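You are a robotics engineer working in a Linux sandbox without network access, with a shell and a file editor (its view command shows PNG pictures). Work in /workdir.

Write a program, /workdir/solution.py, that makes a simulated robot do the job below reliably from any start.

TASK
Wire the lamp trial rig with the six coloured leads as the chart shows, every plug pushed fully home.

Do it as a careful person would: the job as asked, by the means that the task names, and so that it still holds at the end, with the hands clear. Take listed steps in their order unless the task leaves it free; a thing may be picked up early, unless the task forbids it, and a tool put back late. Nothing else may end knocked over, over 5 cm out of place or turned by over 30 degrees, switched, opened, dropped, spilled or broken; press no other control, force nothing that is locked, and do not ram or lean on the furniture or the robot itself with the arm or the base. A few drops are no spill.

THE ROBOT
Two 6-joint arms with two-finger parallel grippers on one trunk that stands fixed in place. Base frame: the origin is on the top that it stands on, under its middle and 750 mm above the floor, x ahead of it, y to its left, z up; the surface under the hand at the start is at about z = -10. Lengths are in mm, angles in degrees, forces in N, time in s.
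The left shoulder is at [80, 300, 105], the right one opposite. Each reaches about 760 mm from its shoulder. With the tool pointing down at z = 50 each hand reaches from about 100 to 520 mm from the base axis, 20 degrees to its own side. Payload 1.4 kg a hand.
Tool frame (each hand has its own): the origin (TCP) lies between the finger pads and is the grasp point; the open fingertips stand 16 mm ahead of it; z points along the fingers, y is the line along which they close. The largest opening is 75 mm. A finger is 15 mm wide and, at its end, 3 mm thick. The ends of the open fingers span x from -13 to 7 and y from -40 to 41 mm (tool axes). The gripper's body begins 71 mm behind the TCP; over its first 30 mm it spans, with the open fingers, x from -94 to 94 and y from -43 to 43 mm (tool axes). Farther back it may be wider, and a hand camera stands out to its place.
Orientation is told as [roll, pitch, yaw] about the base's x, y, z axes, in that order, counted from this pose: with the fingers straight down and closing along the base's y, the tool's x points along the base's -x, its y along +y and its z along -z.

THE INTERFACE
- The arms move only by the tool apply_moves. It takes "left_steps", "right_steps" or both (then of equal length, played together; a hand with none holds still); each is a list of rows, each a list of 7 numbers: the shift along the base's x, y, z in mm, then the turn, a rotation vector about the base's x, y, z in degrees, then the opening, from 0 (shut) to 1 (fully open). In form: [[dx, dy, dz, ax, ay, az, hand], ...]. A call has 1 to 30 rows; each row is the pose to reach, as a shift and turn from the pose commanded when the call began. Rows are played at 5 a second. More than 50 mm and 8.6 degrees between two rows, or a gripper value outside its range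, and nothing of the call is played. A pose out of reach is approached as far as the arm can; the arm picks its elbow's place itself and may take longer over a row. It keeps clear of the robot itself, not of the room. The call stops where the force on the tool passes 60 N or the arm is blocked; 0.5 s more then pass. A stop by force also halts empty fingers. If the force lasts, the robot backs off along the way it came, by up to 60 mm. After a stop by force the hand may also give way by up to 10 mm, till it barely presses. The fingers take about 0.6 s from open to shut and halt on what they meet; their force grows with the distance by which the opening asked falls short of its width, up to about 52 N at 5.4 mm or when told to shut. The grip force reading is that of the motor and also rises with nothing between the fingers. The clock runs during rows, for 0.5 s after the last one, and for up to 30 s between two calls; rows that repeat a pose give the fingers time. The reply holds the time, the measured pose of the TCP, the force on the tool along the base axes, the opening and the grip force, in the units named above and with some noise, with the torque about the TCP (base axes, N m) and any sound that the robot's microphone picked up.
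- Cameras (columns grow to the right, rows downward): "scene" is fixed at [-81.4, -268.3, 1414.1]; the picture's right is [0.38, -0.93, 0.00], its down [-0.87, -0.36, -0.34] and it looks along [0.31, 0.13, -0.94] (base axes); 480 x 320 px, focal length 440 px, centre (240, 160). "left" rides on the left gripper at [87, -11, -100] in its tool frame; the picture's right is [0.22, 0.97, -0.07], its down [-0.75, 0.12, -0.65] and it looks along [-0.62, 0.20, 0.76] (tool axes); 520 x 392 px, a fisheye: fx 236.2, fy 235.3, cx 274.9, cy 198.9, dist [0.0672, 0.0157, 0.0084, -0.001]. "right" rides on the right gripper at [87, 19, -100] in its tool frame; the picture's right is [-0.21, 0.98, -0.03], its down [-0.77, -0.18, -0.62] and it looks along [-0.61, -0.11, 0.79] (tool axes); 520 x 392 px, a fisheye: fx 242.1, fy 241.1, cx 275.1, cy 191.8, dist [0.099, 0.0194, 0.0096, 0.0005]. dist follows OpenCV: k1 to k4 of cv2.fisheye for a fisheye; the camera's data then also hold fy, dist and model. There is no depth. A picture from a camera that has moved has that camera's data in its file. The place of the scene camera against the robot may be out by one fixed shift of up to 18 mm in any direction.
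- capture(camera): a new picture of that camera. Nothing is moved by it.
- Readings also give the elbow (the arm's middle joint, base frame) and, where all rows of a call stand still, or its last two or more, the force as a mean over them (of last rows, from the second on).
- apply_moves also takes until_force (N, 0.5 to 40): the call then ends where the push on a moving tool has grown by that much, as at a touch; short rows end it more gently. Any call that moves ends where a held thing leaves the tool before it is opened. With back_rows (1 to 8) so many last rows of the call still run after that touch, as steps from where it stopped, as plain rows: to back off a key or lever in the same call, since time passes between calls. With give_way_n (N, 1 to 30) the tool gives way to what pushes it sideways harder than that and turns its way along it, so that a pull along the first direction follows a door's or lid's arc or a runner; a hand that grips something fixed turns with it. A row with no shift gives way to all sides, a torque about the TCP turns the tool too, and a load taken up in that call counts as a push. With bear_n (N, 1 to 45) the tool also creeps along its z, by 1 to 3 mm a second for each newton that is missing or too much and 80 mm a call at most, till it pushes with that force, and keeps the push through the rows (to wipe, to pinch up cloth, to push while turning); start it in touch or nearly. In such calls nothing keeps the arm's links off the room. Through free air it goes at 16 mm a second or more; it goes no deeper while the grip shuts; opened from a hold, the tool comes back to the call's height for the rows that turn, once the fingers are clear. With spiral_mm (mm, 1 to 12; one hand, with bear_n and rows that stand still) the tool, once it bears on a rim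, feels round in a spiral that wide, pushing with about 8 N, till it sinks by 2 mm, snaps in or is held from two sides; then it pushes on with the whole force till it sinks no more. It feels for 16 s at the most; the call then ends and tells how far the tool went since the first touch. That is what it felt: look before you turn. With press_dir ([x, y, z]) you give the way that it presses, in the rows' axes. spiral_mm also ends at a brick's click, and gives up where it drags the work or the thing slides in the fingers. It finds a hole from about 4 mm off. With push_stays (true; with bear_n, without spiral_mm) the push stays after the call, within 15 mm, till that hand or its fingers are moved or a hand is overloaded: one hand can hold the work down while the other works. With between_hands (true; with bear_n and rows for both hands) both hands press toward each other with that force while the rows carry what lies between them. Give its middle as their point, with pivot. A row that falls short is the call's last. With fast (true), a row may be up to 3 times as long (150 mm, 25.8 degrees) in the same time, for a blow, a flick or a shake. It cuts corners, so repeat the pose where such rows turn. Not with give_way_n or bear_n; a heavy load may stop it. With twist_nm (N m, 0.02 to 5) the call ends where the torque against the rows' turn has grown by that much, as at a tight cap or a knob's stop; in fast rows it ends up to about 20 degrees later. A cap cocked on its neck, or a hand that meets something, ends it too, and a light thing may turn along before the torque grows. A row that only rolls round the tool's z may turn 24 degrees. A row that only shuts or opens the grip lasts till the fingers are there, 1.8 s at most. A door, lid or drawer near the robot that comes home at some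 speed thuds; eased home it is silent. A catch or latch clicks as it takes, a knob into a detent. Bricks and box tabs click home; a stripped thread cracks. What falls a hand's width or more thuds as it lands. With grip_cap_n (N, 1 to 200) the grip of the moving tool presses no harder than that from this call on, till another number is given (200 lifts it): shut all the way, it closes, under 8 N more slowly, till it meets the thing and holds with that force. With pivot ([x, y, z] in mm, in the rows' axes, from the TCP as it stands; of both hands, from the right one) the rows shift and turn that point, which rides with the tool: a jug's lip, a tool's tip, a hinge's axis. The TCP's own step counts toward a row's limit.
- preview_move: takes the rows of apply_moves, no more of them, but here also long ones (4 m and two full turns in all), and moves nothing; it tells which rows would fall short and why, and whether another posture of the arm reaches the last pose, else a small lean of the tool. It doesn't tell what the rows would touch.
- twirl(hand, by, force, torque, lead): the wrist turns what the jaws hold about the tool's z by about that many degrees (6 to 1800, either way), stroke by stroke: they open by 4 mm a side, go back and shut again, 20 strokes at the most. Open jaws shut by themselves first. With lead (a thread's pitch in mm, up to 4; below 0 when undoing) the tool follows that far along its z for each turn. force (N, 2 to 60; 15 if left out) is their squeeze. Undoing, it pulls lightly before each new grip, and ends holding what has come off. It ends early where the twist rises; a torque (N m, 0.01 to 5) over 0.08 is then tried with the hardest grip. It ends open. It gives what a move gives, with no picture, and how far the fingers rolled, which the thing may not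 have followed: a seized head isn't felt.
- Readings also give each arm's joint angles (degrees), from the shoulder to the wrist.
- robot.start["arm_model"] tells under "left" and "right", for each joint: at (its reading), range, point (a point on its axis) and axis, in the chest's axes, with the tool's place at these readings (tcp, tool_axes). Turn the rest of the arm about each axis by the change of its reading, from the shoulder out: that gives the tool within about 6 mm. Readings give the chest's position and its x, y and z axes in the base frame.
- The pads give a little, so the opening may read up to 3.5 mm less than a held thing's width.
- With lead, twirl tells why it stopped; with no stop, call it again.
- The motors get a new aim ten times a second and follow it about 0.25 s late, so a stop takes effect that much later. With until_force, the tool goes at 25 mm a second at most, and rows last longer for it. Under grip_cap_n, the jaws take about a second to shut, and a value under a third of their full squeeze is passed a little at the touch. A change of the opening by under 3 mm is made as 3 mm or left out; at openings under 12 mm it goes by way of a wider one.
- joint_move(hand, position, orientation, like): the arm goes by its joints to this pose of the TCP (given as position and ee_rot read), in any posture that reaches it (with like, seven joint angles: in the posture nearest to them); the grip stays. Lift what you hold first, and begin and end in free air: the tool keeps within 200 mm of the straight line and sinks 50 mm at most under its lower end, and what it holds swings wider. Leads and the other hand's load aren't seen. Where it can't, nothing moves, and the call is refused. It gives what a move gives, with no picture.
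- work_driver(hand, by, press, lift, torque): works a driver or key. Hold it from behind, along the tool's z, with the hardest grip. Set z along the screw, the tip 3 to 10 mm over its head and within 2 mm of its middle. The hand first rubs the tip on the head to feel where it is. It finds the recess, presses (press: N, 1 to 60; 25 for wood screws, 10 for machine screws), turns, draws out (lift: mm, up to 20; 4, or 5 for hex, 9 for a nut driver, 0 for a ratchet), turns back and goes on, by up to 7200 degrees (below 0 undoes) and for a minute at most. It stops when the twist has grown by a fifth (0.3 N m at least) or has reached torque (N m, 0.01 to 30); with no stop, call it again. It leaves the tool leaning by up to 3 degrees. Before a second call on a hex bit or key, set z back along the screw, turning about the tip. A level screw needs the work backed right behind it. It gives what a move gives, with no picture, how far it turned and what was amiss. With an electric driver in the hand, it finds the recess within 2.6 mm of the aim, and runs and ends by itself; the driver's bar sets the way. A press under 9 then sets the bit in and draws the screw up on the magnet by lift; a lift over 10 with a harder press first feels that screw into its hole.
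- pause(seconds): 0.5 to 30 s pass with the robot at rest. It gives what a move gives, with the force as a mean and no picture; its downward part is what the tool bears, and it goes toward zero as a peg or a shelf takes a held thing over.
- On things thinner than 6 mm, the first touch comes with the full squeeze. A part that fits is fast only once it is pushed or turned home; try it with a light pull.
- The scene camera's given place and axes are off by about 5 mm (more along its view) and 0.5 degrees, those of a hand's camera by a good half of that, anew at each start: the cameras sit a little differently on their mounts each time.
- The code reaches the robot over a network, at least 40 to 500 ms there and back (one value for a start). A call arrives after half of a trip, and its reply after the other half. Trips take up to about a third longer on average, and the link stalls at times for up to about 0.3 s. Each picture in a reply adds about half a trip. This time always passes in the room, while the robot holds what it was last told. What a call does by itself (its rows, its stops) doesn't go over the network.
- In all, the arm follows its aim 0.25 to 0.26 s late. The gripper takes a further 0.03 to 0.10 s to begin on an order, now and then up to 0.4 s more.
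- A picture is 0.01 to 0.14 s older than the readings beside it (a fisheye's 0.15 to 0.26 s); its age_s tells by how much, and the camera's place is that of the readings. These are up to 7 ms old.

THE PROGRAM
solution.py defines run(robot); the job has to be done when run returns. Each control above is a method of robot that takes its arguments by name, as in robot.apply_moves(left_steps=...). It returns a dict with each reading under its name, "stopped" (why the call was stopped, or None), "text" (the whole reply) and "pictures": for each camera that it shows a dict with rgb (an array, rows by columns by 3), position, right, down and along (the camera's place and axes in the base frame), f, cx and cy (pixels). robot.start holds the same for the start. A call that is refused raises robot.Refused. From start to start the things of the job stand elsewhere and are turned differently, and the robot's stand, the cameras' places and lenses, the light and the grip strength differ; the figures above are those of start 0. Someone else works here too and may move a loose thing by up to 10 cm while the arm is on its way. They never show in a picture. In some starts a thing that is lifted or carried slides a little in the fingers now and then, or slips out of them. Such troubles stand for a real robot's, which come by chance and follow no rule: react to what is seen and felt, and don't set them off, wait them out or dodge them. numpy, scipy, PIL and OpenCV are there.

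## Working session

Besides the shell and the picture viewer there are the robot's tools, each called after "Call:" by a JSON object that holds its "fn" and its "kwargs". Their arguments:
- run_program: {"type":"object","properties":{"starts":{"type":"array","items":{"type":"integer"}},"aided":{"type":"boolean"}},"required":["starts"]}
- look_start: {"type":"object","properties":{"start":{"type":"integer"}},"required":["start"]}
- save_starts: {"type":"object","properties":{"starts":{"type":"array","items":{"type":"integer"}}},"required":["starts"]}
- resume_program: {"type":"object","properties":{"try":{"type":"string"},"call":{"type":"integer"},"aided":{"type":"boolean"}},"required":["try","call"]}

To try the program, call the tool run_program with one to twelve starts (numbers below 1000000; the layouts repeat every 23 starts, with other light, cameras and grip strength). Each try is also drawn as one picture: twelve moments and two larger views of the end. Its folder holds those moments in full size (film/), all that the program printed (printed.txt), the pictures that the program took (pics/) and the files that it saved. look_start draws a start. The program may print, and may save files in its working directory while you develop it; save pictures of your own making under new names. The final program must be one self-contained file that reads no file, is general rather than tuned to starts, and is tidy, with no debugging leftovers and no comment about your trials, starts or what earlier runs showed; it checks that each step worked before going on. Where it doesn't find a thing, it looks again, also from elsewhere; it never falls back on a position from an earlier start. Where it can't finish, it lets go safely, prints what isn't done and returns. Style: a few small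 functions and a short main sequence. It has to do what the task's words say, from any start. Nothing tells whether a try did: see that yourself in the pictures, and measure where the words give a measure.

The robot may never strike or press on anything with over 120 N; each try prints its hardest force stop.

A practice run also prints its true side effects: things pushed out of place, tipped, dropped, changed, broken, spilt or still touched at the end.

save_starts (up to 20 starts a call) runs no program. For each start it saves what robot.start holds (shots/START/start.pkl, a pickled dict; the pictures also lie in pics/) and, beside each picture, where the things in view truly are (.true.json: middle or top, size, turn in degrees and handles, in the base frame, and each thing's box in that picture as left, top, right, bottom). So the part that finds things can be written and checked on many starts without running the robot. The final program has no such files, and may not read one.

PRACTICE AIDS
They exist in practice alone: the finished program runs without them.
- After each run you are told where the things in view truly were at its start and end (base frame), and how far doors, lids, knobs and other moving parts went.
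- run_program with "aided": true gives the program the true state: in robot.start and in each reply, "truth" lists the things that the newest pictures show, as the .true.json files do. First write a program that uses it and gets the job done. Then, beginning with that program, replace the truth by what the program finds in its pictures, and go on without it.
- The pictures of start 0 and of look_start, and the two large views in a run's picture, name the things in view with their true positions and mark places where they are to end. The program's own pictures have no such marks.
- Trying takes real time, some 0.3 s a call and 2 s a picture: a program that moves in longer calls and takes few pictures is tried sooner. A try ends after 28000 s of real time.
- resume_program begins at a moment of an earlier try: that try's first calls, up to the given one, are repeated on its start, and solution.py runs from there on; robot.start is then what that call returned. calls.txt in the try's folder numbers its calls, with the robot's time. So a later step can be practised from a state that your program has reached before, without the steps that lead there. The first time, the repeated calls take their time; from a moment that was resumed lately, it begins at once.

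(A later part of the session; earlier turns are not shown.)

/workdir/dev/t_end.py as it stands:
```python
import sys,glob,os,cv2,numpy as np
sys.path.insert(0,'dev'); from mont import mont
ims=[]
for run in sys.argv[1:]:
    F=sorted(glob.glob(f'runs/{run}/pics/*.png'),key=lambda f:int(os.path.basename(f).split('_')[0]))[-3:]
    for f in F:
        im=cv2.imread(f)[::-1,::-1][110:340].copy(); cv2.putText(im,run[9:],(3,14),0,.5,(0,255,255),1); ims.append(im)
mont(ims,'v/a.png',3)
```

View /workdir/v/a.png

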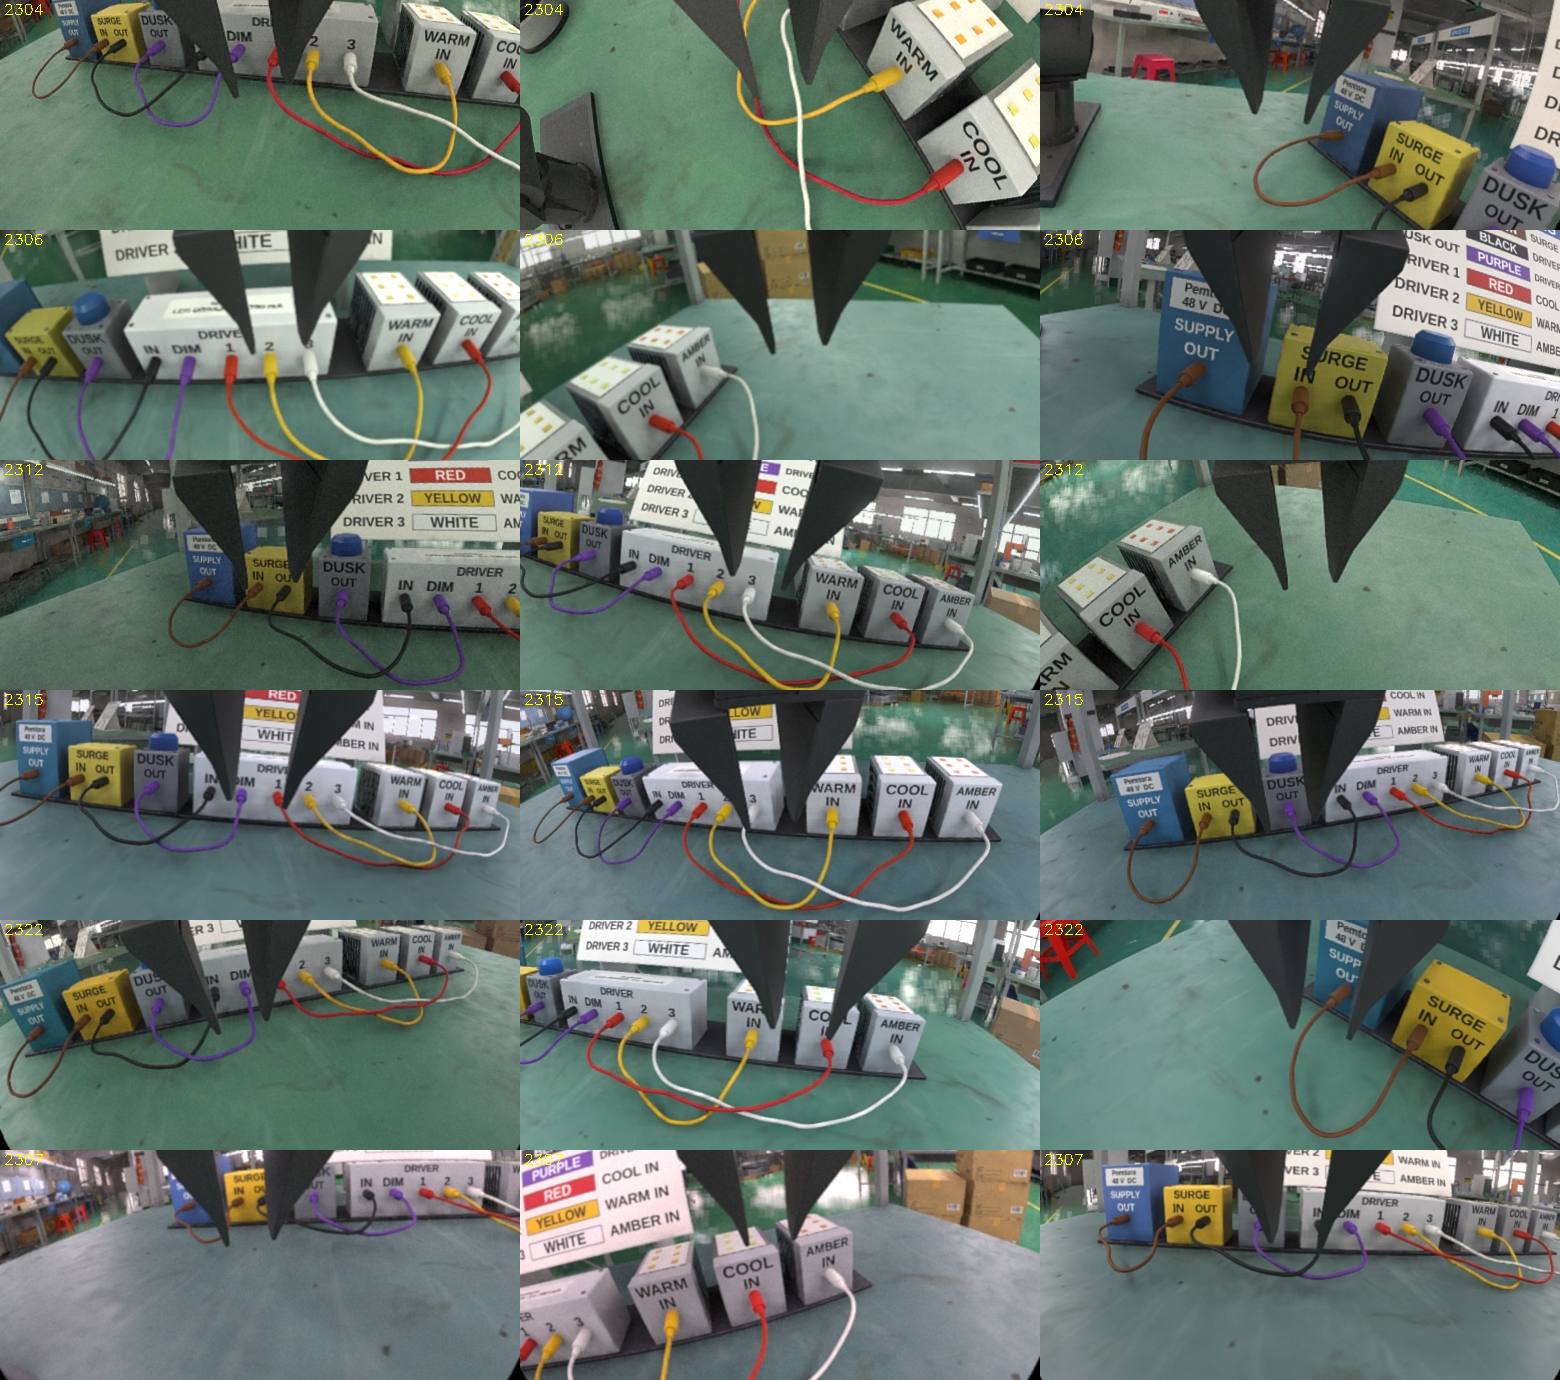

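Call:
{"fn": "run_program", "kwargs": {"starts": [2300,2301,2302,2309,2310,2311,2342,2343,2365,2324,2317,2321]}}

```text
start 2300: the program ran to its end; ended at 866 s after 581 calls; force stops 0; side effects: none; picture: runs/038_start2300/film.png
truly, at the start (base frame, mm): brown rig lead middle [356.0, 110.0, -7.0]; brown lead plug middle [298.0, 230.0, -3.0], turned 28.0 degrees; brown lead plug middle [357.0, -28.0, -3.0], turned 167.0 degrees; black rig lead middle [206.0, 15.0, -7.0]; black lead plug middle [175.0, 146.0, -3.0], turned 40.0 degrees; black lead plug middle [154.0, -125.0, -3.0], turned 151.0 degrees; purple rig lead middle [279.0, 173.0, -7.0]; purple lead plug middle [188.0, 269.0, -3.0], turned -113.0 degrees; purple lead plug middle [285.0, 42.0, -3.0], turned -33.0 degrees; red rig lead middle [167.0, -235.0, -7.0]; red lead plug middle [204.0, -38.0, -3.0], turned -2.0 degrees; red lead plug middle [199.0, -411.0, -3.0], turned -125.0 degrees; yellow rig lead middle [337.0, -273.0, -7.0]; yellow lead plug middle [400.0, -140.0, -3.0], turned -44.0 degrees; yellow lead plug middle [362.0, -414.0, -3.0], turned -150.0 degrees; white rig lead middle [304.0, -326.0, -7.0]
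truly, at the end (base frame, mm): brown rig lead middle [307.0, 239.0, 23.0]; brown lead plug middle [376.0, 305.0, 32.0], turned -82.0 degrees; brown lead plug middle [385.0, 215.0, 32.0], turned -84.0 degrees; black rig lead middle [324.0, 82.0, 24.0]; black lead plug middle [389.0, 176.0, 32.0], turned -84.0 degrees; black lead plug middle [407.0, 16.0, 32.0], turned -91.0 degrees; purple rig lead middle [331.0, 37.0, 24.0]; purple lead plug middle [398.0, 98.0, 31.0], turned -86.0 degrees; purple lead plug middle [412.0, -23.0, 32.0], turned -82.0 degrees; red rig lead middle [355.0, -218.0, 12.0]; red lead plug middle [417.0, -68.0, 31.0], turned -73.0 degrees; red lead plug middle [449.0, -348.0, 32.0], turned -87.0 degrees; yellow rig lead middle [355.0, -194.0, 17.0]; yellow lead plug middle [421.0, -107.0, 32.0], turned -88.0 degrees; yellow lead plug middle [439.0, -256.0, 32.0], turned -83.0 degrees; white rig lead middle [369.0, -300.0, 15.0]
purple lead: the purple plug is not where it was seen
red lead: the right arm stopped: out of reach
All twelve plugs are home.

start 2301: the program ran to its end; ended at 2144 s after 1478 calls; force stops 0; side effects: none; picture: runs/038_start2301/film.png
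truly, at the start (base frame, mm): brown rig lead middle [231.0, -30.0, 1.0]; brown lead plug middle [244.0, 113.0, 5.0], turned 163.0 degrees; brown lead plug middle [245.0, -173.0, 5.0], turned -7.0 degrees; black rig lead middle [120.0, -20.0, 3.0]; black lead plug middle [78.0, 100.0, 5.0], turned 46.0 degrees; black lead plug middle [92.0, -164.0, 5.0], turned 169.0 degrees; purple rig lead middle [140.0, 35.0, 1.0]; purple lead plug middle [107.0, 173.0, 5.0], turned 9.0 degrees; purple lead plug middle [159.0, -97.0, 5.0], turned -75.0 degrees; red rig lead middle [-29.0, -438.0, 1.0]; red lead plug middle [-45.0, -240.0, 5.0], turned -7.0 degrees; red lead plug middle [66.0, -606.0, 5.0], turned -139.0 degrees; yellow rig lead middle [223.0, -493.0, 1.0]; yellow lead plug middle [180.0, -348.0, 5.0], turned -131.0 degrees; yellow lead plug middle [249.0, -646.0, 5.0], turned 4.0 degrees; white rig lead middle [209.0, -406.0, 2.0]
truly, at the end (base frame, mm): brown rig lead middle [230.0, 56.0, 31.0]; brown lead plug middle [308.0, 108.0, 40.0], turned 86.0 degrees; brown lead plug middle [306.0, 18.0, 40.0], turned -89.0 degrees; black rig lead middle [242.0, -118.0, 30.0]; black lead plug middle [304.0, -22.0, 40.0], turned -73.0 degrees; black lead plug middle [304.0, -181.0, 41.0], turned -75.0 degrees; purple rig lead middle [233.0, -168.0, 27.0]; purple lead plug middle [305.0, -100.0, 40.0], turned -75.0 degrees; purple lead plug middle [303.0, -221.0, 40.0], turned -96.0 degrees; red rig lead middle [224.0, -413.0, 24.0]; red lead plug middle [303.0, -267.0, 40.0], turned -88.0 degrees; red lead plug middle [300.0, -549.0, 40.0], turned -93.0 degrees; yellow rig lead middle [227.0, -388.0, 18.0]; yellow lead plug middle [301.0, -308.0, 40.0], turned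 -87.0 degrees; yellow lead plug middle [301.0, -457.0, 40.0], turned 92.0 degrees; white rig lead middle [226.0, -493.0, 23.0]
black lead: no black plug can be found and reached
black lead: the black plug is not where it was seen
black lead: the left arm stopped: out of reach
black lead: the plug doesn't follow the hand
black lead: the black plug is not where it was seen
black lead: the plug didn't go into DRIVER IN
All twelve plugs are home.

start 2302: the program ran to its end; ended at 999 s after 655 calls; force stops 0; side effects: none; picture: runs/038_start2302/film.png
truly, at the start (base frame, mm): brown rig lead middle [326.0, -19.0, -4.0]; brown lead plug middle [367.0, 115.0, 0.0], turned 140.0 degrees; brown lead plug middle [297.0, -162.0, 0.0], turned -5.0 degrees; black rig lead middle [126.0, 59.0, -4.0]; black lead plug middle [231.0, 169.0, 0.0], turned -50.0 degrees; black lead plug middle [81.0, -82.0, 0.0], turned 162.0 degrees; purple rig lead middle [270.0, 87.0, -4.0]; purple lead plug middle [305.0, 227.0, 0.0], turned -179.0 degrees; purple lead plug middle [229.0, -53.0, 0.0], turned -12.0 degrees; red rig lead middle [141.0, -401.0, -4.0]; red lead plug middle [181.0, -219.0, 0.0], turned 4.0 degrees; red lead plug middle [18.0, -549.0, 0.0], turned 164.0 degrees; yellow rig lead middle [326.0, -419.0, -4.0]; yellow lead plug middle [365.0, -273.0, 0.0], turned -38.0 degrees; yellow lead plug middle [289.0, -570.0, 0.0], turned 160.0 degrees; white rig lead middle [234.0, -394.0, -4.0]
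truly, at the end (base frame, mm): brown rig lead middle [320.0, 112.0, 26.0]; brown lead plug middle [399.0, 164.0, 37.0], turned 87.0 degrees; brown lead plug middle [395.0, 74.0, 37.0], turned -97.0 degrees; black rig lead middle [315.0, -47.0, 23.0]; black lead plug middle [394.0, 32.0, 37.0], turned 89.0 degrees; black lead plug middle [388.0, -123.0, 36.0], turned 173.0 degrees; purple rig lead middle [315.0, -110.0, 23.0]; purple lead plug middle [391.0, -45.0, 36.0], turned 82.0 degrees; purple lead plug middle [387.0, -164.0, 37.0], turned -79.0 degrees; red rig lead middle [301.0, -348.0, 18.0]; red lead plug middle [385.0, -212.0, 36.0], turned -86.0 degrees; red lead plug middle [376.0, -493.0, 36.0], turned -96.0 degrees; yellow rig lead middle [306.0, -331.0, 22.0]; yellow lead plug middle [384.0, -253.0, 37.0], turned -91.0 degrees; yellow lead plug middle [379.0, -401.0, 36.0], turned -103.0 degrees; white rig lead middle [301.0, -436.0, 20.0]
All twelve plugs are home.

start 2309: the program ran to its end; ended at 695 s after 519 calls; force stops 0; side effects: none; picture: runs/038_start2309/film.png
truly, at the start (base frame, mm): brown rig lead middle [343.0, 63.0, -7.0]; brown lead plug middle [343.0, 206.0, -3.0], turned -163.0 degrees; brown lead plug middle [353.0, -80.0, -3.0], turned 10.0 degrees; black rig lead middle [133.0, -6.0, -7.0]; purple rig lead middle [231.0, 70.0, -7.0]; purple lead plug middle [277.0, 204.0, -3.0], turned 142.0 degrees; red rig lead middle [137.0, -316.0, -7.0]; red lead plug middle [54.0, -492.0, -3.0], turned 134.0 degrees; yellow rig lead middle [349.0, -432.0, -7.0]; yellow lead plug middle [344.0, -281.0, -3.0], turned 31.0 degrees; yellow lead plug middle [339.0, -587.0, -3.0], turned 8.0 degrees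; white rig lead middle [269.0, -459.0, -7.0]; white lead plug middle [330.0, -656.0, -3.0], turned 20.0 degrees
truly, at the end (base frame, mm): brown rig lead middle [312.0, 135.0, 18.0]; brown lead plug middle [390.0, 182.0, 32.0], turned -89.0 degrees; brown lead plug middle [387.0, 91.0, 32.0], turned 92.0 degrees; black rig lead middle [310.0, -29.0, 22.0]; black lead plug middle [386.0, 52.0, 32.0], turned 87.0 degrees; black lead plug middle [383.0, -109.0, 32.0], turned -89.0 degrees; purple rig lead middle [310.0, -91.0, 21.0]; purple lead plug middle [385.0, -26.0, 32.0], turned 87.0 degrees; purple lead plug middle [382.0, -148.0, 32.0], turned 93.0 degrees; red rig lead middle [299.0, -335.0, 17.0]; red lead plug middle [381.0, -193.0, 32.0], turned -92.0 degrees; red lead plug middle [377.0, -475.0, 32.0], turned -94.0 degrees; yellow rig lead middle [305.0, -310.0, 13.0]; yellow lead plug middle [381.0, -233.0, 32.0], turned -91.0 degrees; yellow lead plug middle [379.0, -383.0, 32.0], turned -171.0 degrees; white rig lead middle [303.0, -417.0, 16.0]
All twelve plugs are home.

start 2310: the program ran to its end; ended at 920 s after 553 calls; force stops 0; side effects: none; picture: runs/038_start2310/film.png
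truly, at the start (base frame, mm): brown rig lead middle [383.0, 124.0, -6.0]; brown lead plug middle [343.0, 256.0, -3.0], turned -153.0 degrees; brown lead plug middle [371.0, -16.0, -3.0], turned -1.0 degrees; black rig lead middle [123.0, 97.0, -6.0]; black lead plug middle [192.0, 222.0, -3.0], turned -46.0 degrees; black lead plug middle [169.0, -24.0, -3.0], turned -132.0 degrees; purple rig lead middle [316.0, 87.0, -6.0]; purple lead plug middle [318.0, 228.0, -3.0], turned -170.0 degrees; purple lead plug middle [261.0, -44.0, -3.0], turned -36.0 degrees; red rig lead middle [194.0, -341.0, -6.0]; red lead plug middle [207.0, -169.0, -3.0], turned -134.0 degrees; red lead plug middle [76.0, -502.0, -3.0], turned -40.0 degrees; yellow rig lead middle [363.0, -316.0, -6.0]; yellow lead plug middle [316.0, -175.0, -3.0], turned -149.0 degrees; yellow lead plug middle [321.0, -447.0, -3.0], turned -57.0 degrees; white rig lead middle [235.0, -374.0, -6.0]
truly, at the end (base frame, mm): brown rig lead middle [362.0, 134.0, 30.0]; brown lead plug middle [443.0, 191.0, 33.0], turned -102.0 degrees; brown lead plug middle [434.0, 101.0, 32.0], turned 89.0 degrees; black rig lead middle [348.0, -15.0, 20.0]; black lead plug middle [430.0, 62.0, 32.0], turned 83.0 degrees; black lead plug middle [416.0, -98.0, 32.0], turned -146.0 degrees; purple rig lead middle [343.0, -74.0, 22.0]; purple lead plug middle [423.0, -16.0, 32.0], turned 81.0 degrees; purple lead plug middle [412.0, -137.0, 32.0], turned -99.0 degrees; red rig lead middle [316.0, -315.0, 16.0]; red lead plug middle [408.0, -182.0, 32.0], turned -94.0 degrees; red lead plug middle [383.0, -463.0, 32.0], turned 110.0 degrees; yellow rig lead middle [324.0, -294.0, 14.0]; yellow lead plug middle [404.0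, -221.0, 32.0], turned -88.0 degrees; yellow lead plug middle [392.0, -371.0, 32.0], turned -96.0 degrees; white rig lead middle [314.0, -398.0, 17.0]
All twelve plugs are home.

start 2311: the program ran to its end; ended at 678 s after 458 calls; force stops 0; side effects: none; picture: runs/038_start2311/film.png
truly, at the start (base frame, mm): brown rig lead middle [299.0, 35.0, 2.0]; brown lead plug middle [358.0, 169.0, 6.0], turned -22.0 degrees; brown lead plug middle [278.0, -103.0, 6.0], turned 22.0 degrees; black rig lead middle [137.0, 45.0, 2.0]; black lead plug middle [204.0, 171.0, 6.0], turned -63.0 degrees; black lead plug middle [143.0, -107.0, 6.0], turned -170.0 degrees; purple rig lead middle [242.0, 133.0, 2.0]; purple lead plug middle [263.0, 277.0, 6.0], turned 163.0 degrees; purple lead plug middle [235.0, -13.0, 6.0], turned -11.0 degrees; red rig lead middle [204.0, -374.0, 2.0]; red lead plug middle [184.0, -195.0, 6.0], turned 29.0 degrees; red lead plug middle [202.0, -568.0, 6.0], turned -162.0 degrees; yellow rig lead middle [353.0, -454.0, 2.0]; yellow lead plug middle [335.0, -301.0, 6.0], turned -173.0 degrees; yellow lead plug middle [332.0, -609.0, 6.0], turned -3.0 degrees; white rig lead middle [265.0, -363.0, 2.0]
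truly, at the end (base frame, mm): brown rig lead middle [296.0, 150.0, 32.0]; brown lead plug middle [373.0, 199.0, 42.0], turned -87.0 degrees; brown lead plug middle [378.0, 109.0, 42.0], turned 101.0 degrees; black rig lead middle [308.0, -19.0, 31.0]; black lead plug middle [380.0, 68.0, 43.0], turned -88.0 degrees; black lead plug middle [388.0, -87.0, 41.0], turned -118.0 degrees; purple rig lead middle [315.0, -81.0, 29.0]; purple lead plug middle [385.0, -9.0, 42.0], turned 92.0 degrees; purple lead plug middle [392.0, -128.0, 42.0], turned 96.0 degrees; red rig lead middle [325.0, -325.0, 26.0]; red lead plug middle [395.0, -176.0, 42.0], turned -85.0 degrees; red lead plug middle [412.0, -457.0, 42.0], turned -88.0 degrees; yellow rig lead middle [325.0, -302.0, 28.0]; yellow lead plug middle [397.0, -217.0, 42.0], turned -84.0 degrees; yellow lead plug middle [406.0, -365.0, 42.0], turned -135.0 degrees; white rig lead middle [331.0, -408.0, 28.0]
All twelve plugs are home.

start 2342: the program ran to its end; ended at 902 s after 603 calls; force stops 0; side effects: none; picture: runs/038_start2342/film.png
truly, at the start (base frame, mm): brown rig lead middle [299.0, 15.0, 2.0]; brown lead plug middle [297.0, 159.0, 5.0], turned 170.0 degrees; brown lead plug middle [345.0, -120.0, 5.0], turned 32.0 degrees; black rig lead middle [115.0, 4.0, 2.0]; black lead plug middle [90.0, 158.0, 5.0], turned 17.0 degrees; black lead plug middle [138.0, -150.0, 5.0], turned 164.0 degrees; purple rig lead middle [214.0, 34.0, 2.0]; purple lead plug middle [212.0, 177.0, 5.0], turned 172.0 degrees; purple lead plug middle [231.0, -102.0, 5.0], turned -16.0 degrees; red rig lead middle [247.0, -494.0, 3.0]; red lead plug middle [276.0, -295.0, 5.0], turned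 0.0 degrees; red lead plug middle [301.0, -666.0, 5.0], turned -113.0 degrees; yellow rig lead middle [289.0, -430.0, 2.0]; yellow lead plug middle [313.0, -281.0, 5.0], turned -21.0 degrees; yellow lead plug middle [336.0, -565.0, 5.0], turned -133.0 degrees; white rig lead middle [238.0, -397.0, 2.0]
truly, at the end (base frame, mm): brown rig lead middle [310.0, 129.0, 30.0]; brown lead plug middle [384.0, 184.0, 40.0], turned -72.0 degrees; brown lead plug middle [390.0, 93.0, 40.0], turned 98.0 degrees; black rig lead middle [324.0, -34.0, 30.0]; black lead plug middle [393.0, 54.0, 40.0], turned -72.0 degrees; black lead plug middle [405.0, -106.0, 41.0], turned -83.0 degrees; purple rig lead middle [331.0, -97.0, 28.0]; purple lead plug middle [399.0, -24.0, 40.0], turned 89.0 degrees; purple lead plug middle [408.0, -145.0, 41.0], turned -82.0 degrees; red rig lead middle [348.0, -343.0, 22.0]; red lead plug middle [411.0, -190.0, 40.0], turned -85.0 degrees; red lead plug middle [434.0, -471.0, 40.0], turned -88.0 degrees; yellow rig lead middle [346.0, -316.0, 24.0]; yellow lead plug middle [414.0, -229.0, 40.0], turned 65.0 degrees; yellow lead plug middle [426.0, -379.0, 40.0], turned -97.0 degrees; white rig lead middle [356.0, -418.0, 26.0]
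All twelve plugs are home.

start 2343: the program ran to its end; ended at 1016 s after 737 calls; force stops 0; side effects: none; picture: runs/038_start2343/film.png
truly, at the start (base frame, mm): brown rig lead middle [228.0, -96.0, -2.0]; brown lead plug middle [323.0, -172.0, 2.0], turned 98.0 degrees; black rig lead middle [138.0, -236.0, -2.0]; black lead plug middle [173.0, -388.0, 2.0], turned -176.0 degrees; purple rig lead middle [194.0, -65.0, 0.0]; purple lead plug middle [231.0, -201.0, 2.0], turned -13.0 degrees; red rig lead middle [375.0, -360.0, -2.0]; red lead plug middle [204.0, -263.0, 2.0], turned 63.0 degrees; red lead plug middle [472.0, -526.0, 2.0], turned -175.0 degrees; yellow rig lead middle [559.0, -356.0, -2.0]; yellow lead plug middle [448.0, -254.0, 2.0], turned -127.0 degrees; yellow lead plug middle [627.0, -494.0, 2.0], turned 17.0 degrees; white rig lead middle [511.0, -426.0, -2.0]; white lead plug middle [394.0, -274.0, 2.0], turned -129.0 degrees; white lead plug middle [518.0, -617.0, 2.0], turned -21.0 degrees
truly, at the end (base frame, mm): brown rig lead middle [163.0, 38.0, 29.0]; brown lead plug middle [176.0, 132.0, 38.0], turned -43.0 degrees; black rig lead middle [271.0, -74.0, 27.0]; black lead plug middle [267.0, 39.0, 38.0], turned -45.0 degrees; black lead plug middle [377.0, -74.0, 38.0], turned -58.0 degrees; purple rig lead middle [313.0, -116.0, 28.0]; purple lead plug middle [321.0, -17.0, 38.0], turned -39.0 degrees; purple lead plug middle [405.0, -103.0, 38.0], turned -47.0 degrees; red rig lead middle [480.0, -296.0, 25.0]; red lead plug middle [438.0, -136.0, 38.0], turned -46.0 degrees; red lead plug middle [635.0, -338.0, 38.0], turned 135.0 degrees; yellow rig lead middle [467.0, -276.0, 22.0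]; yellow lead plug middle [466.0, -165.0, 38.0], turned -44.0 degrees; yellow lead plug middle [571.0, -272.0, 38.0], turned -47.0 degrees; white rig lead middle [544.0, -349.0, 21.0]; white lead plug middle [494.0, -194.0, 38.0], turned -46.0 degrees
white lead: the white plug is not where it was seen
All twelve plugs are home.

start 2365: the program ran to its end; ended at 1218 s after 712 calls; force stops 0; side effects: none; picture: runs/038_start2365/film.png
truly, at the start (base frame, mm): brown rig lead middle [302.0, 15.0, 2.0]; brown lead plug middle [297.0, 160.0, 5.0], turned 173.0 degrees; brown lead plug middle [344.0, -122.0, 5.0], turned 29.0 degrees; black rig lead middle [114.0, 4.0, 2.0]; black lead plug middle [90.0, 158.0, 5.0], turned 13.0 degrees; black lead plug middle [138.0, -150.0, 5.0], turned 179.0 degrees; purple rig lead middle [219.0, 34.0, 2.0]; purple lead plug middle [207.0, 178.0, 5.0], turned -180.0 degrees; red rig lead middle [251.0, -492.0, 3.0]; red lead plug middle [278.0, -292.0, 6.0], turned -3.0 degrees; red lead plug middle [301.0, -672.0, 6.0], turned -121.0 degrees; yellow rig lead middle [299.0, -435.0, 2.0]; yellow lead plug middle [313.0, -282.0, 5.0], turned -17.0 degrees; yellow lead plug middle [330.0, -584.0, 5.0], turned -155.0 degrees; white rig lead middle [237.0, -396.0, 2.0]; white lead plug middle [208.0, -197.0, 5.0], turned -162.0 degrees
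truly, at the end (base frame, mm): brown rig lead middle [309.0, 130.0, 29.0]; brown lead plug middle [384.0, 184.0, 40.0], turned -76.0 degrees; brown lead plug middle [389.0, 93.0, 40.0], turned 101.0 degrees; black rig lead middle [324.0, -34.0, 29.0]; black lead plug middle [392.0, 54.0, 40.0], turned -47.0 degrees; black lead plug middle [405.0, -106.0, 40.0], turned -89.0 degrees; purple rig lead middle [330.0, -91.0, 26.0]; purple lead plug middle [399.0, -24.0, 40.0], turned 91.0 degrees; purple lead plug middle [408.0, -145.0, 40.0], turned -86.0 degrees; red rig lead middle [360.0, -344.0, 24.0]; red lead plug middle [411.0, -190.0, 40.0], turned -85.0 degrees; red lead plug middle [434.0, -471.0, 40.0], turned -87.0 degrees; yellow rig lead middle [346.0, -315.0, 26.0]; yellow lead plug middle [414.0, -229.0, 40.0], turned 73.0 degrees; yellow lead plug middle [427.0, -380.0, 40.0], turned -88.0 degrees; white rig lead middle [356.0, -419.0, 25.0]
All twelve plugs are home.

start 2324: the program ran to its end; ended at 3063 s after 2740 calls; force stops 0; side effects: none; picture: runs/038_start2324/film.png
truly, at the start (base frame, mm): brown rig lead middle [232.0, -32.0, 1.0]; brown lead plug middle [244.0, 112.0, 5.0], turned 164.0 degrees; brown lead plug middle [245.0, -174.0, 5.0], turned -6.0 degrees; black rig lead middle [115.0, -1.0, 3.0]; black lead plug middle [75.0, 114.0, 5.0], turned 47.0 degrees; black lead plug middle [98.0, -143.0, 5.0], turned -178.0 degrees; purple rig lead middle [140.0, 35.0, 1.0]; purple lead plug middle [107.0, 172.0, 5.0], turned 8.0 degrees; purple lead plug middle [159.0, -97.0, 5.0], turned -75.0 degrees; red rig lead middle [-27.0, -437.0, 1.0]; red lead plug middle [-44.0, -238.0, 5.0], turned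 -7.0 degrees; red lead plug middle [67.0, -609.0, 5.0], turned -141.0 degrees; yellow rig lead middle [223.0, -493.0, 1.0]; yellow lead plug middle [180.0, -348.0, 5.0], turned -132.0 degrees; yellow lead plug middle [248.0, -646.0, 5.0], turned 4.0 degrees; white rig lead middle [208.0, -405.0, 2.0]
truly, at the end (base frame, mm): brown rig lead middle [231.0, 59.0, 23.0]; brown lead plug middle [307.0, 108.0, 40.0], turned 78.0 degrees; brown lead plug middle [305.0, 19.0, 40.0], turned -97.0 degrees; black rig lead middle [252.0, -85.0, 39.0]; black lead plug middle [305.0, -23.0, 40.0], turned -86.0 degrees; black lead plug middle [304.0, -181.0, 40.0], turned 89.0 degrees; purple rig lead middle [232.0, -168.0, 33.0]; purple lead plug middle [304.0, -100.0, 41.0], turned -100.0 degrees; purple lead plug middle [303.0, -221.0, 41.0], turned -84.0 degrees; red rig lead middle [242.0, -398.0, 26.0]; red lead plug middle [302.0, -267.0, 40.0], turned -89.0 degrees; red lead plug middle [300.0, -549.0, 40.0], turned -100.0 degrees; yellow rig lead middle [256.0, -396.0, 39.0]; yellow lead plug middle [301.0, -307.0, 42.0], turned 98.0 degrees; yellow lead plug middle [301.0, -457.0, 40.0], turned 113.0 degrees; white rig lead middle [231.0, -496.0, 22.0]
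yellow lead: no yellow plug can be found and reached
yellow lead: the right arm stopped: out of reach
yellow lead: the yellow plug is not where it was seen
yellow lead: the plug didn't go into DRIVER 2
yellow lead: the right arm stopped: out of reach
white lead: the white plug is not where it was seen
black lead: the left arm stopped: out of reach
red lead: the plug in DRIVER 1 is not home
yellow lead: no yellow plug can be found and reached
yellow lead: no yellow plug can be found and reached
yellow lead: no yellow plug can be found and reached
yellow lead: no yellow plug can be found and reached
yellow lead: no yellow plug can be found and reached
All twelve plugs are home.

start 2317: the program ran to its end; ended at 760 s after 530 calls; force stops 0; side effects: none; picture: runs/038_start2317/film.png
truly, at the start (base frame, mm): brown rig lead middle [371.0, 201.0, -6.0]; brown lead plug middle [404.0, 341.0, -3.0], turned -177.0 degrees; brown lead plug middle [344.0, 60.0, -3.0], turned -2.0 degrees; black rig lead middle [206.0, 187.0, -6.0]; black lead plug middle [203.0, 314.0, -3.0], turned -143.0 degrees; black lead plug middle [100.0, 86.0, -3.0], turned -60.0 degrees; purple rig lead middle [193.0, 208.0, -4.0]; purple lead plug middle [288.0, 297.0, -2.0], turned 135.0 degrees; purple lead plug middle [200.0, 88.0, -2.0], turned 24.0 degrees; red rig lead middle [215.0, -324.0, -7.0]; red lead plug middle [213.0, -139.0, -3.0], turned 34.0 degrees; red lead plug middle [282.0, -470.0, -3.0], turned -105.0 degrees; yellow rig lead middle [389.0, -205.0, -6.0]; yellow lead plug middle [382.0, -58.0, -3.0], turned -4.0 degrees; yellow lead plug middle [377.0, -357.0, -3.0], turned 169.0 degrees; white rig lead middle [206.0, -217.0, -7.0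]
truly, at the end (base frame, mm): brown rig lead middle [371.0, 301.0, 20.0]; brown lead plug middle [452.0, 343.0, 33.0], turned 81.0 degrees; brown lead plug middle [445.0, 254.0, 33.0], turned -97.0 degrees; black rig lead middle [359.0, 133.0, 21.0]; black lead plug middle [440.0, 213.0, 33.0], turned -95.0 degrees; black lead plug middle [429.0, 56.0, 33.0], turned 137.0 degrees; purple rig lead middle [357.0, 73.0, 20.0]; purple lead plug middle [436.0, 136.0, 33.0], turned 83.0 degrees; purple lead plug middle [425.0, 16.0, 33.0], turned 93.0 degrees; red rig lead middle [335.0, -165.0, 11.0]; red lead plug middle [423.0, -31.0, 33.0], turned -94.0 degrees; red lead plug middle [401.0, -312.0, 33.0], turned -99.0 degrees; yellow rig lead middle [340.0, -150.0, 23.0]; yellow lead plug middle [419.0, -71.0, 33.0], turned -91.0 degrees; yellow lead plug middle [408.0, -220.0, 33.0], turned -97.0 degrees; white rig lead middle [339.0, -241.0, 21.0]
All twelve plugs are home.

start 2321: the program ran to its end; ended at 856 s after 611 calls; force stops 0; side effects: none; picture: runs/038_start2321/film.png
truly, at the start (base frame, mm): brown rig lead middle [350.0, -37.0, 1.0]; brown lead plug middle [362.0, 104.0, 0.0], turned -176.0 degrees; brown lead plug middle [368.0, -177.0, 0.0], turned -4.0 degrees; black rig lead middle [79.0, -41.0, -4.0]; black lead plug middle [141.0, 91.0, 0.0], turned -47.0 degrees; black lead plug middle [119.0, -173.0, 0.0], turned -135.0 degrees; purple rig lead middle [282.0, 77.0, -4.0]; purple lead plug middle [268.0, 211.0, 0.0], turned 148.0 degrees; purple lead plug middle [360.0, -43.0, 0.0], turned 35.0 degrees; red rig lead middle [151.0, -441.0, -3.0]; red lead plug middle [191.0, -252.0, 0.0], turned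 -39.0 degrees; yellow rig lead middle [302.0, -453.0, -4.0]; yellow lead plug middle [293.0, -301.0, 0.0], turned 1.0 degrees; yellow lead plug middle [264.0, -600.0, 0.0], turned 143.0 degrees; white rig lead middle [211.0, -327.0, -3.0]; white lead plug middle [254.0, -149.0, 0.0], turned -147.0 degrees
truly, at the end (base frame, mm): brown rig lead middle [333.0, 110.0, 21.0]; brown lead plug middle [411.0, 154.0, 37.0], turned -93.0 degrees; brown lead plug middle [408.0, 65.0, 36.0], turned 90.0 degrees; black rig lead middle [327.0, -56.0, 29.0]; black lead plug middle [407.0, 24.0, 36.0], turned -89.0 degrees; black lead plug middle [401.0, -132.0, 36.0], turned -92.0 degrees; purple rig lead middle [327.0, -117.0, 25.0]; purple lead plug middle [404.0, -53.0, 36.0], turned 0.0 degrees; purple lead plug middle [400.0, -173.0, 36.0], turned -92.0 degrees; red rig lead middle [316.0, -363.0, 21.0]; red lead plug middle [398.0, -220.0, 36.0], turned -92.0 degrees; red lead plug middle [389.0, -502.0, 36.0], turned -98.0 degrees; yellow rig lead middle [319.0, -339.0, 19.0]; yellow lead plug middle [397.0, -262.0, 36.0], turned -84.0 degrees; yellow lead plug middle [392.0, -410.0, 36.0], turned -94.0 degrees; white rig lead middle [315.0, -445.0, 24.0]
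All twelve plugs are home.
```

```bash
cd /workdir; for s in 2324 2301; do echo "== $s"; python3 dev/sm.py 038_start$s | sed 's/read_chart {.*}//; s/ held([^)]*)//2g' | cut -c1-200; done; python3 dev/t_end.py 038_start23{24,01}
```

```text
== 2324
 plain [1.4 1.6 1.8] [ 0 6 11] 
83 v23 bro (241,119|77) 0.98 r(t36) SUPPLY OUT h24:.96 w11.8tttppp IN
108 v27 bro. (233,-111|-87) 0.99 l(t36) SURGE IN h29:.94 w11.8tttpppp|tttttpppp IN
153 v33 yel~~~ (281,-639|-84) 0.97 r(t36) WARM IN h34:.96 w11.8tttpppp IN
188 v37 yel.~~~ move(189,-305|102) 0.98 r(t0) (262,-382|-73) h39:.00 w12.2 lay
257 v39 yel.~~~.. !no yellow plug can be found and reached
279 v40 yel.~~~..~ drag(228,-464|165) r(t-20)F (267,-551|165) lay
316 v41 yel.~~~ move(272,-334|30) 0.97 r(t20) (261,-412|-83) h43:.99 w11.8 lay
378 v43 yel.~~~.. drag(226,-470|105) r(t-0)F (266,-549|105) lay
416 v44 yel.~~~ (264,-398|41) 0.94 r(t40,l-40) DRIVER 2 h46:.93 w11.8^x6 <OOR>!right arm stopped: out of reach lay
451 v47 yel.~~~ move(264,-388|20) 0.95 r(t20) (213,-498|15) h49:.99 w12.2 lay
511 v49 yel.~~~ move(153,-423|85) 0.99 r(t-0)F (266,-613|8) h51:.94 w12.2 lay
571 v51 yel.~~~ (246,-592|23) 0.80 r(t40,l-40) DRIVER 2 !yellow plug is not where it was seen
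590 v53 yel.~~~ (255,-595|26) 0.88 r(t36,l40)R12 DRIVER 2 h55:.83 w12.2t held(-0.8,8.7,-2)ttpp|tttpp|ttpp|ttttpp|ttpp|ttpp|ttpp|ttpp|ttpp| !plug didn't go into DRIVER 2 lay
678 v66 yel...~~~.. drag(208,-546|30) r(t20) (261,-412|30) lay
742 v70 yel.~~~ move(242,-446|-30) 0.95 r(t20) (201,-492|-116) h72:.99 w11.8 lay
799 v72 yel.~~~ (203,-483|-81) 0.97 r(t40,l-40) DRIVER 2 h74:.94 w11.8 <OOR>!right arm stopped: out of reach lay
829 v75 whi~~~ (283,-568|-76) 0.92 r(t36) AMBER IN !white plug is not where it was seen
851 v76 whi..~~~ move(290,-163|82) 0.93 r(t35)F (247,-211|86) h79:.90 w12.2 lay
910 v79 whi..~~~ (244,-207|91) 0.93 r(t40,l40)R12 DRIVER 3 h82:.92 w11.8ttttpppp IN
959 v85 whi. (278,-639|-87) 0.93 r(t36) AMBER IN h87:.92 w11.8tttpppp IN
987 v90 pur (103,171|99) 0.99 r(t36) DUSK OUT^ h91:.95 w11.8t held(-0.5,-3.3,-0)ttpppp IN
1014 v94 pur.~~ move(159,-251|-83) 0.99 r(t20)F (246,-253|-42) h96:.98 w12.2 lay
1044 v96 pur. (242,-255|-44) 0.98 r(t36) DRIVER DIM h98:.95 w11.8tttpppp IN
1072 v101 bla (76,113|141) 0.89 r(t36) SURGE OUT h102:.88 w11.8ttttppp IN
1099 v105 bla.. <OOR>.x19~ drag(114,-96|60) l(t-0)F (157,-30|60) <OOR> !left arm stopped: out of reach
1195 v119 bla.x22~~ drag(196,-68|0) l(t20) (252,12|0) lay
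1296 v135 bla. move(92,-57|-152) 0.88 l(t20) (219,-91|14) h137:.93 w11.8 lay
1333 v137 bla. (216,-84|-26) 0.90 r(t36) DRIVER IN h139:.91 w11.8t held(-0.5,0.2,3)ttpppp IN
1364 v142 red (101,-611|-49) 0.98 r(t36) COOL IN h143:.95 w11.8ttpppp IN
1390 v146 red.x10~ drag(100,-446|135) r(t20)F (146,-509|135) lay
1425 v150 red.x12^ <OOR>.x8~ drag(100,-528|135) r(t-0)F (139,-596|135) lay
1524 v165 red.. move(39,-482|100) 0.92 r(t20)F (139,-534|2) h167:.99 w12.2 lay
1549 v167 red. move(128,-513|44) 0.98 r(t0) (157,-595|-25) h169:.00 w12.2 lay
1582 v169 red. move(147,-567|31) 0.99 r(t20) (129,-717|-94) h171:.00 w11.8 lay
1615 v171 red. (161,-664|-33) 0.96 r(t36) DRIVER 1 h173:.90 w11.8tttttpppp| !plug in DRIVER 1 is not home
1645 v176 red press_home r(t36) DRIVER 1ttppp IN press_home^^^ check_sockets
1678 v180 yel..~~~ move(207,-487|-48) 0.98 r(t0) (196,-474|-85) h182:.99 w12.2 lay
1728 v182 yel.~~~ move(198,-473|-61) 0.95 r(t0) (198,-482|-113) h184:.99 w12.2 lay
1786 v184 yel...~~~ move(201,-478|-67) 0.95 r(t0) (197,-437|-94) h187:.99 w12.2 lay
1852 v187 yel.~~~.. !no yellow plug can be found and reached
1906 v190 yel.~~~.. !no yellow plug can be found and reached
1962 v193 yel.~~~.. !no yellow plug can be found and reached
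2016 v196 yel.~~~.. move(196,-435|-91) 0.98 r(t20)F (192,-435|32) h200:.98 w12.2 lay
2095 v200 yel.~~~ move(198,-426|72) 0.96 r(t0) (195,-480|7) h202:.99 w12.2 lay
2164 v202 yel...~~~ move(209,-469|74) 0.96 r(t0) (199,-453|22) h206:.99 w12.2 lay
2238 v206 yel.~~~ move(197,-452|72) 0.96 r(t0) (196,-443|37) h208:.99 w12.2 lay
2304 v208 yel...~~~.. !no yellow plug can be found and reached
2366 v213 yel...~~~ move(206,-441|75) 0.98 r(t0) (198,-480|9) h217:.00 w12.2 lay
2440 v217 yel...~~~.. !no yellow plug can be found and reached
2507 v222 yel...~~~ move(209,-471|60) 0.82 r(t0) (196,-418|-104) h226:.82 w12.2 lay^x5 <OOR> check_sockets
2608 v229 yel...~~~ move(224,-419|-29) 0.79 r(t0) (201,-442|34) h231:.78 w12.2 lay
2667 v231 yel.x7~~~ (204,-440|42) 0.84 r(t36)R6 DRIVER 2 h237:.70 w11.8tttppp IN check_sockets end [] real 4312
== 2301
 plain [-0.6 -0.3 -0. ] [6 8 7] plain [1.3 1.3 1.4] [ 9 15 16] 
86 v24 bro (240,120|77) 0.99 r(t40) SUPPLY OUT h25:.94 w12.0ttttpp IN
109 v28 bro. (235,-110|-87) 0.99 l(t36) SURGE IN h30:.95 w12.0tttttpp IN
144 v33 yel~~~ (285,-639|-78) 0.94 r(t36) WARM IN h34:.94 w12.0ttttpp IN
183 v37 yel.~~~ move(193,-318|99) 0.97 r(t-0)F (266,-389|45) h39:.95 w12.4 lay
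248 v39 yel.~~~ (263,-382|34) 0.95 r(t36,l-20)R6 DRIVER 2 h41:.93 w12.4t held(0.5,-3.3,-10)ttttpp IN
294 v44 whi~~~ (197,-600|-93) 0.86 r(t36) AMBER IN^ h45:.85 w12.0ttpp IN
330 v48 whi.x4 drag(238,-460|75) r(t-0)F (178,-606|75) lay
364 v52 whi..~~~ move(211,-435|63) 0.87 r(t20) (255,-509|-1) h55:.93 w12.4 lay
423 v55 whi.~~~ (253,-506|-1) 0.98 r(t40,l40)R12 DRIVER 3 h57:.94 w12.0ttttpp IN
462 v60 pur (100,172|101) 1.00 r(t36) DUSK OUT h61:.94 w12.4ttttpp IN
487 v64 pur.~ move(174,-215|-61) 0.99 r(t0) (229,-215|-33) h66:.99 w12.4 lay
524 v66 pur. (224,-218|-36) 0.99 r(t36) DRIVER DIM h68:.96 w12.0ttttppp|ttppp|ttpp IN
563 v73 bla...^.x15 (74,101|140) 0.89 r(t36) SURGE OUT h86:.88 w12.0t held(0.8,-3.0,-0)ttpp IN
643 v89 bla.x20~ !no black plug can be found and reached
709 v103 bla.x20 move(148,-410|-79) 0.61 r(t-20) (153,-115|122) !black plug is not where it was seen
786 v118 bla.x21~ drag(112,-110|75) l(t-0)F (153,-50|75) <OOR> !left arm stopped: out of reach
879 v133 bla.x21~ drag(102,-136|75) l(t-20)F (154,-76|75) lay
982 v148 bla.~~ move(126,-131|-83) 0.89 l(t20) (212,-62|4) h150:.93 w12.4 lay
1020 v150 bla. move(206,-72|-27) 0.92 l(t20) (227,-13|21) h152:.96 w12.0 lay
1056 v152 bla. (228,-16|1) 0.84 r(t36) DRIVER IN h154:.72 w12.4t !plug doesn't follow hand lay
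1084 v156 bla.x5 (243,-42|-13) 0.78 r(t36) DRIVER IN !black plug is not where it was seen
1119 v162 bla.x5~.x7 (237,-41|-13) 0.82 r(t40) DRIVER IN h173:.68 w12.0t held(0.0,6.9,-2)ttpp|ttpp|tttttpp|ttpp|tttpp|ttpp|tttpp|tttpp|tttpp| !plug didn't go into DRIVER IN lay
1241 v184 bla. move(253,-40|-12) 0.80 r(t20) (184,45|97) h186:.75 w13.2 lay
1276 v186 bla. (222,3|60) 0.83 r(t36) DRIVER IN h188:.89 w12.4t held(0.8,-3.4,-8)tttppp IN
1304 v191 red (100,-607|-45) 1.00 r(t36) COOL IN h192:.95 w12.0tttppp IN
1329 v195 red.x13 drag(112,-456|150) r(t-0)F (230,-589|150) lay
1384 v202 red.x5 move(92,-490|106) 0.92 r(t20)F (194,-542|-5) h205:.99 w12.0 lay
1414 v205 red. (192,-528|22) 0.98 r(t36) DRIVER 1 h207:.95 w12.4tttttppp|tttppp|ttppp|tttpp IN check_sockets end [] real 3016
```

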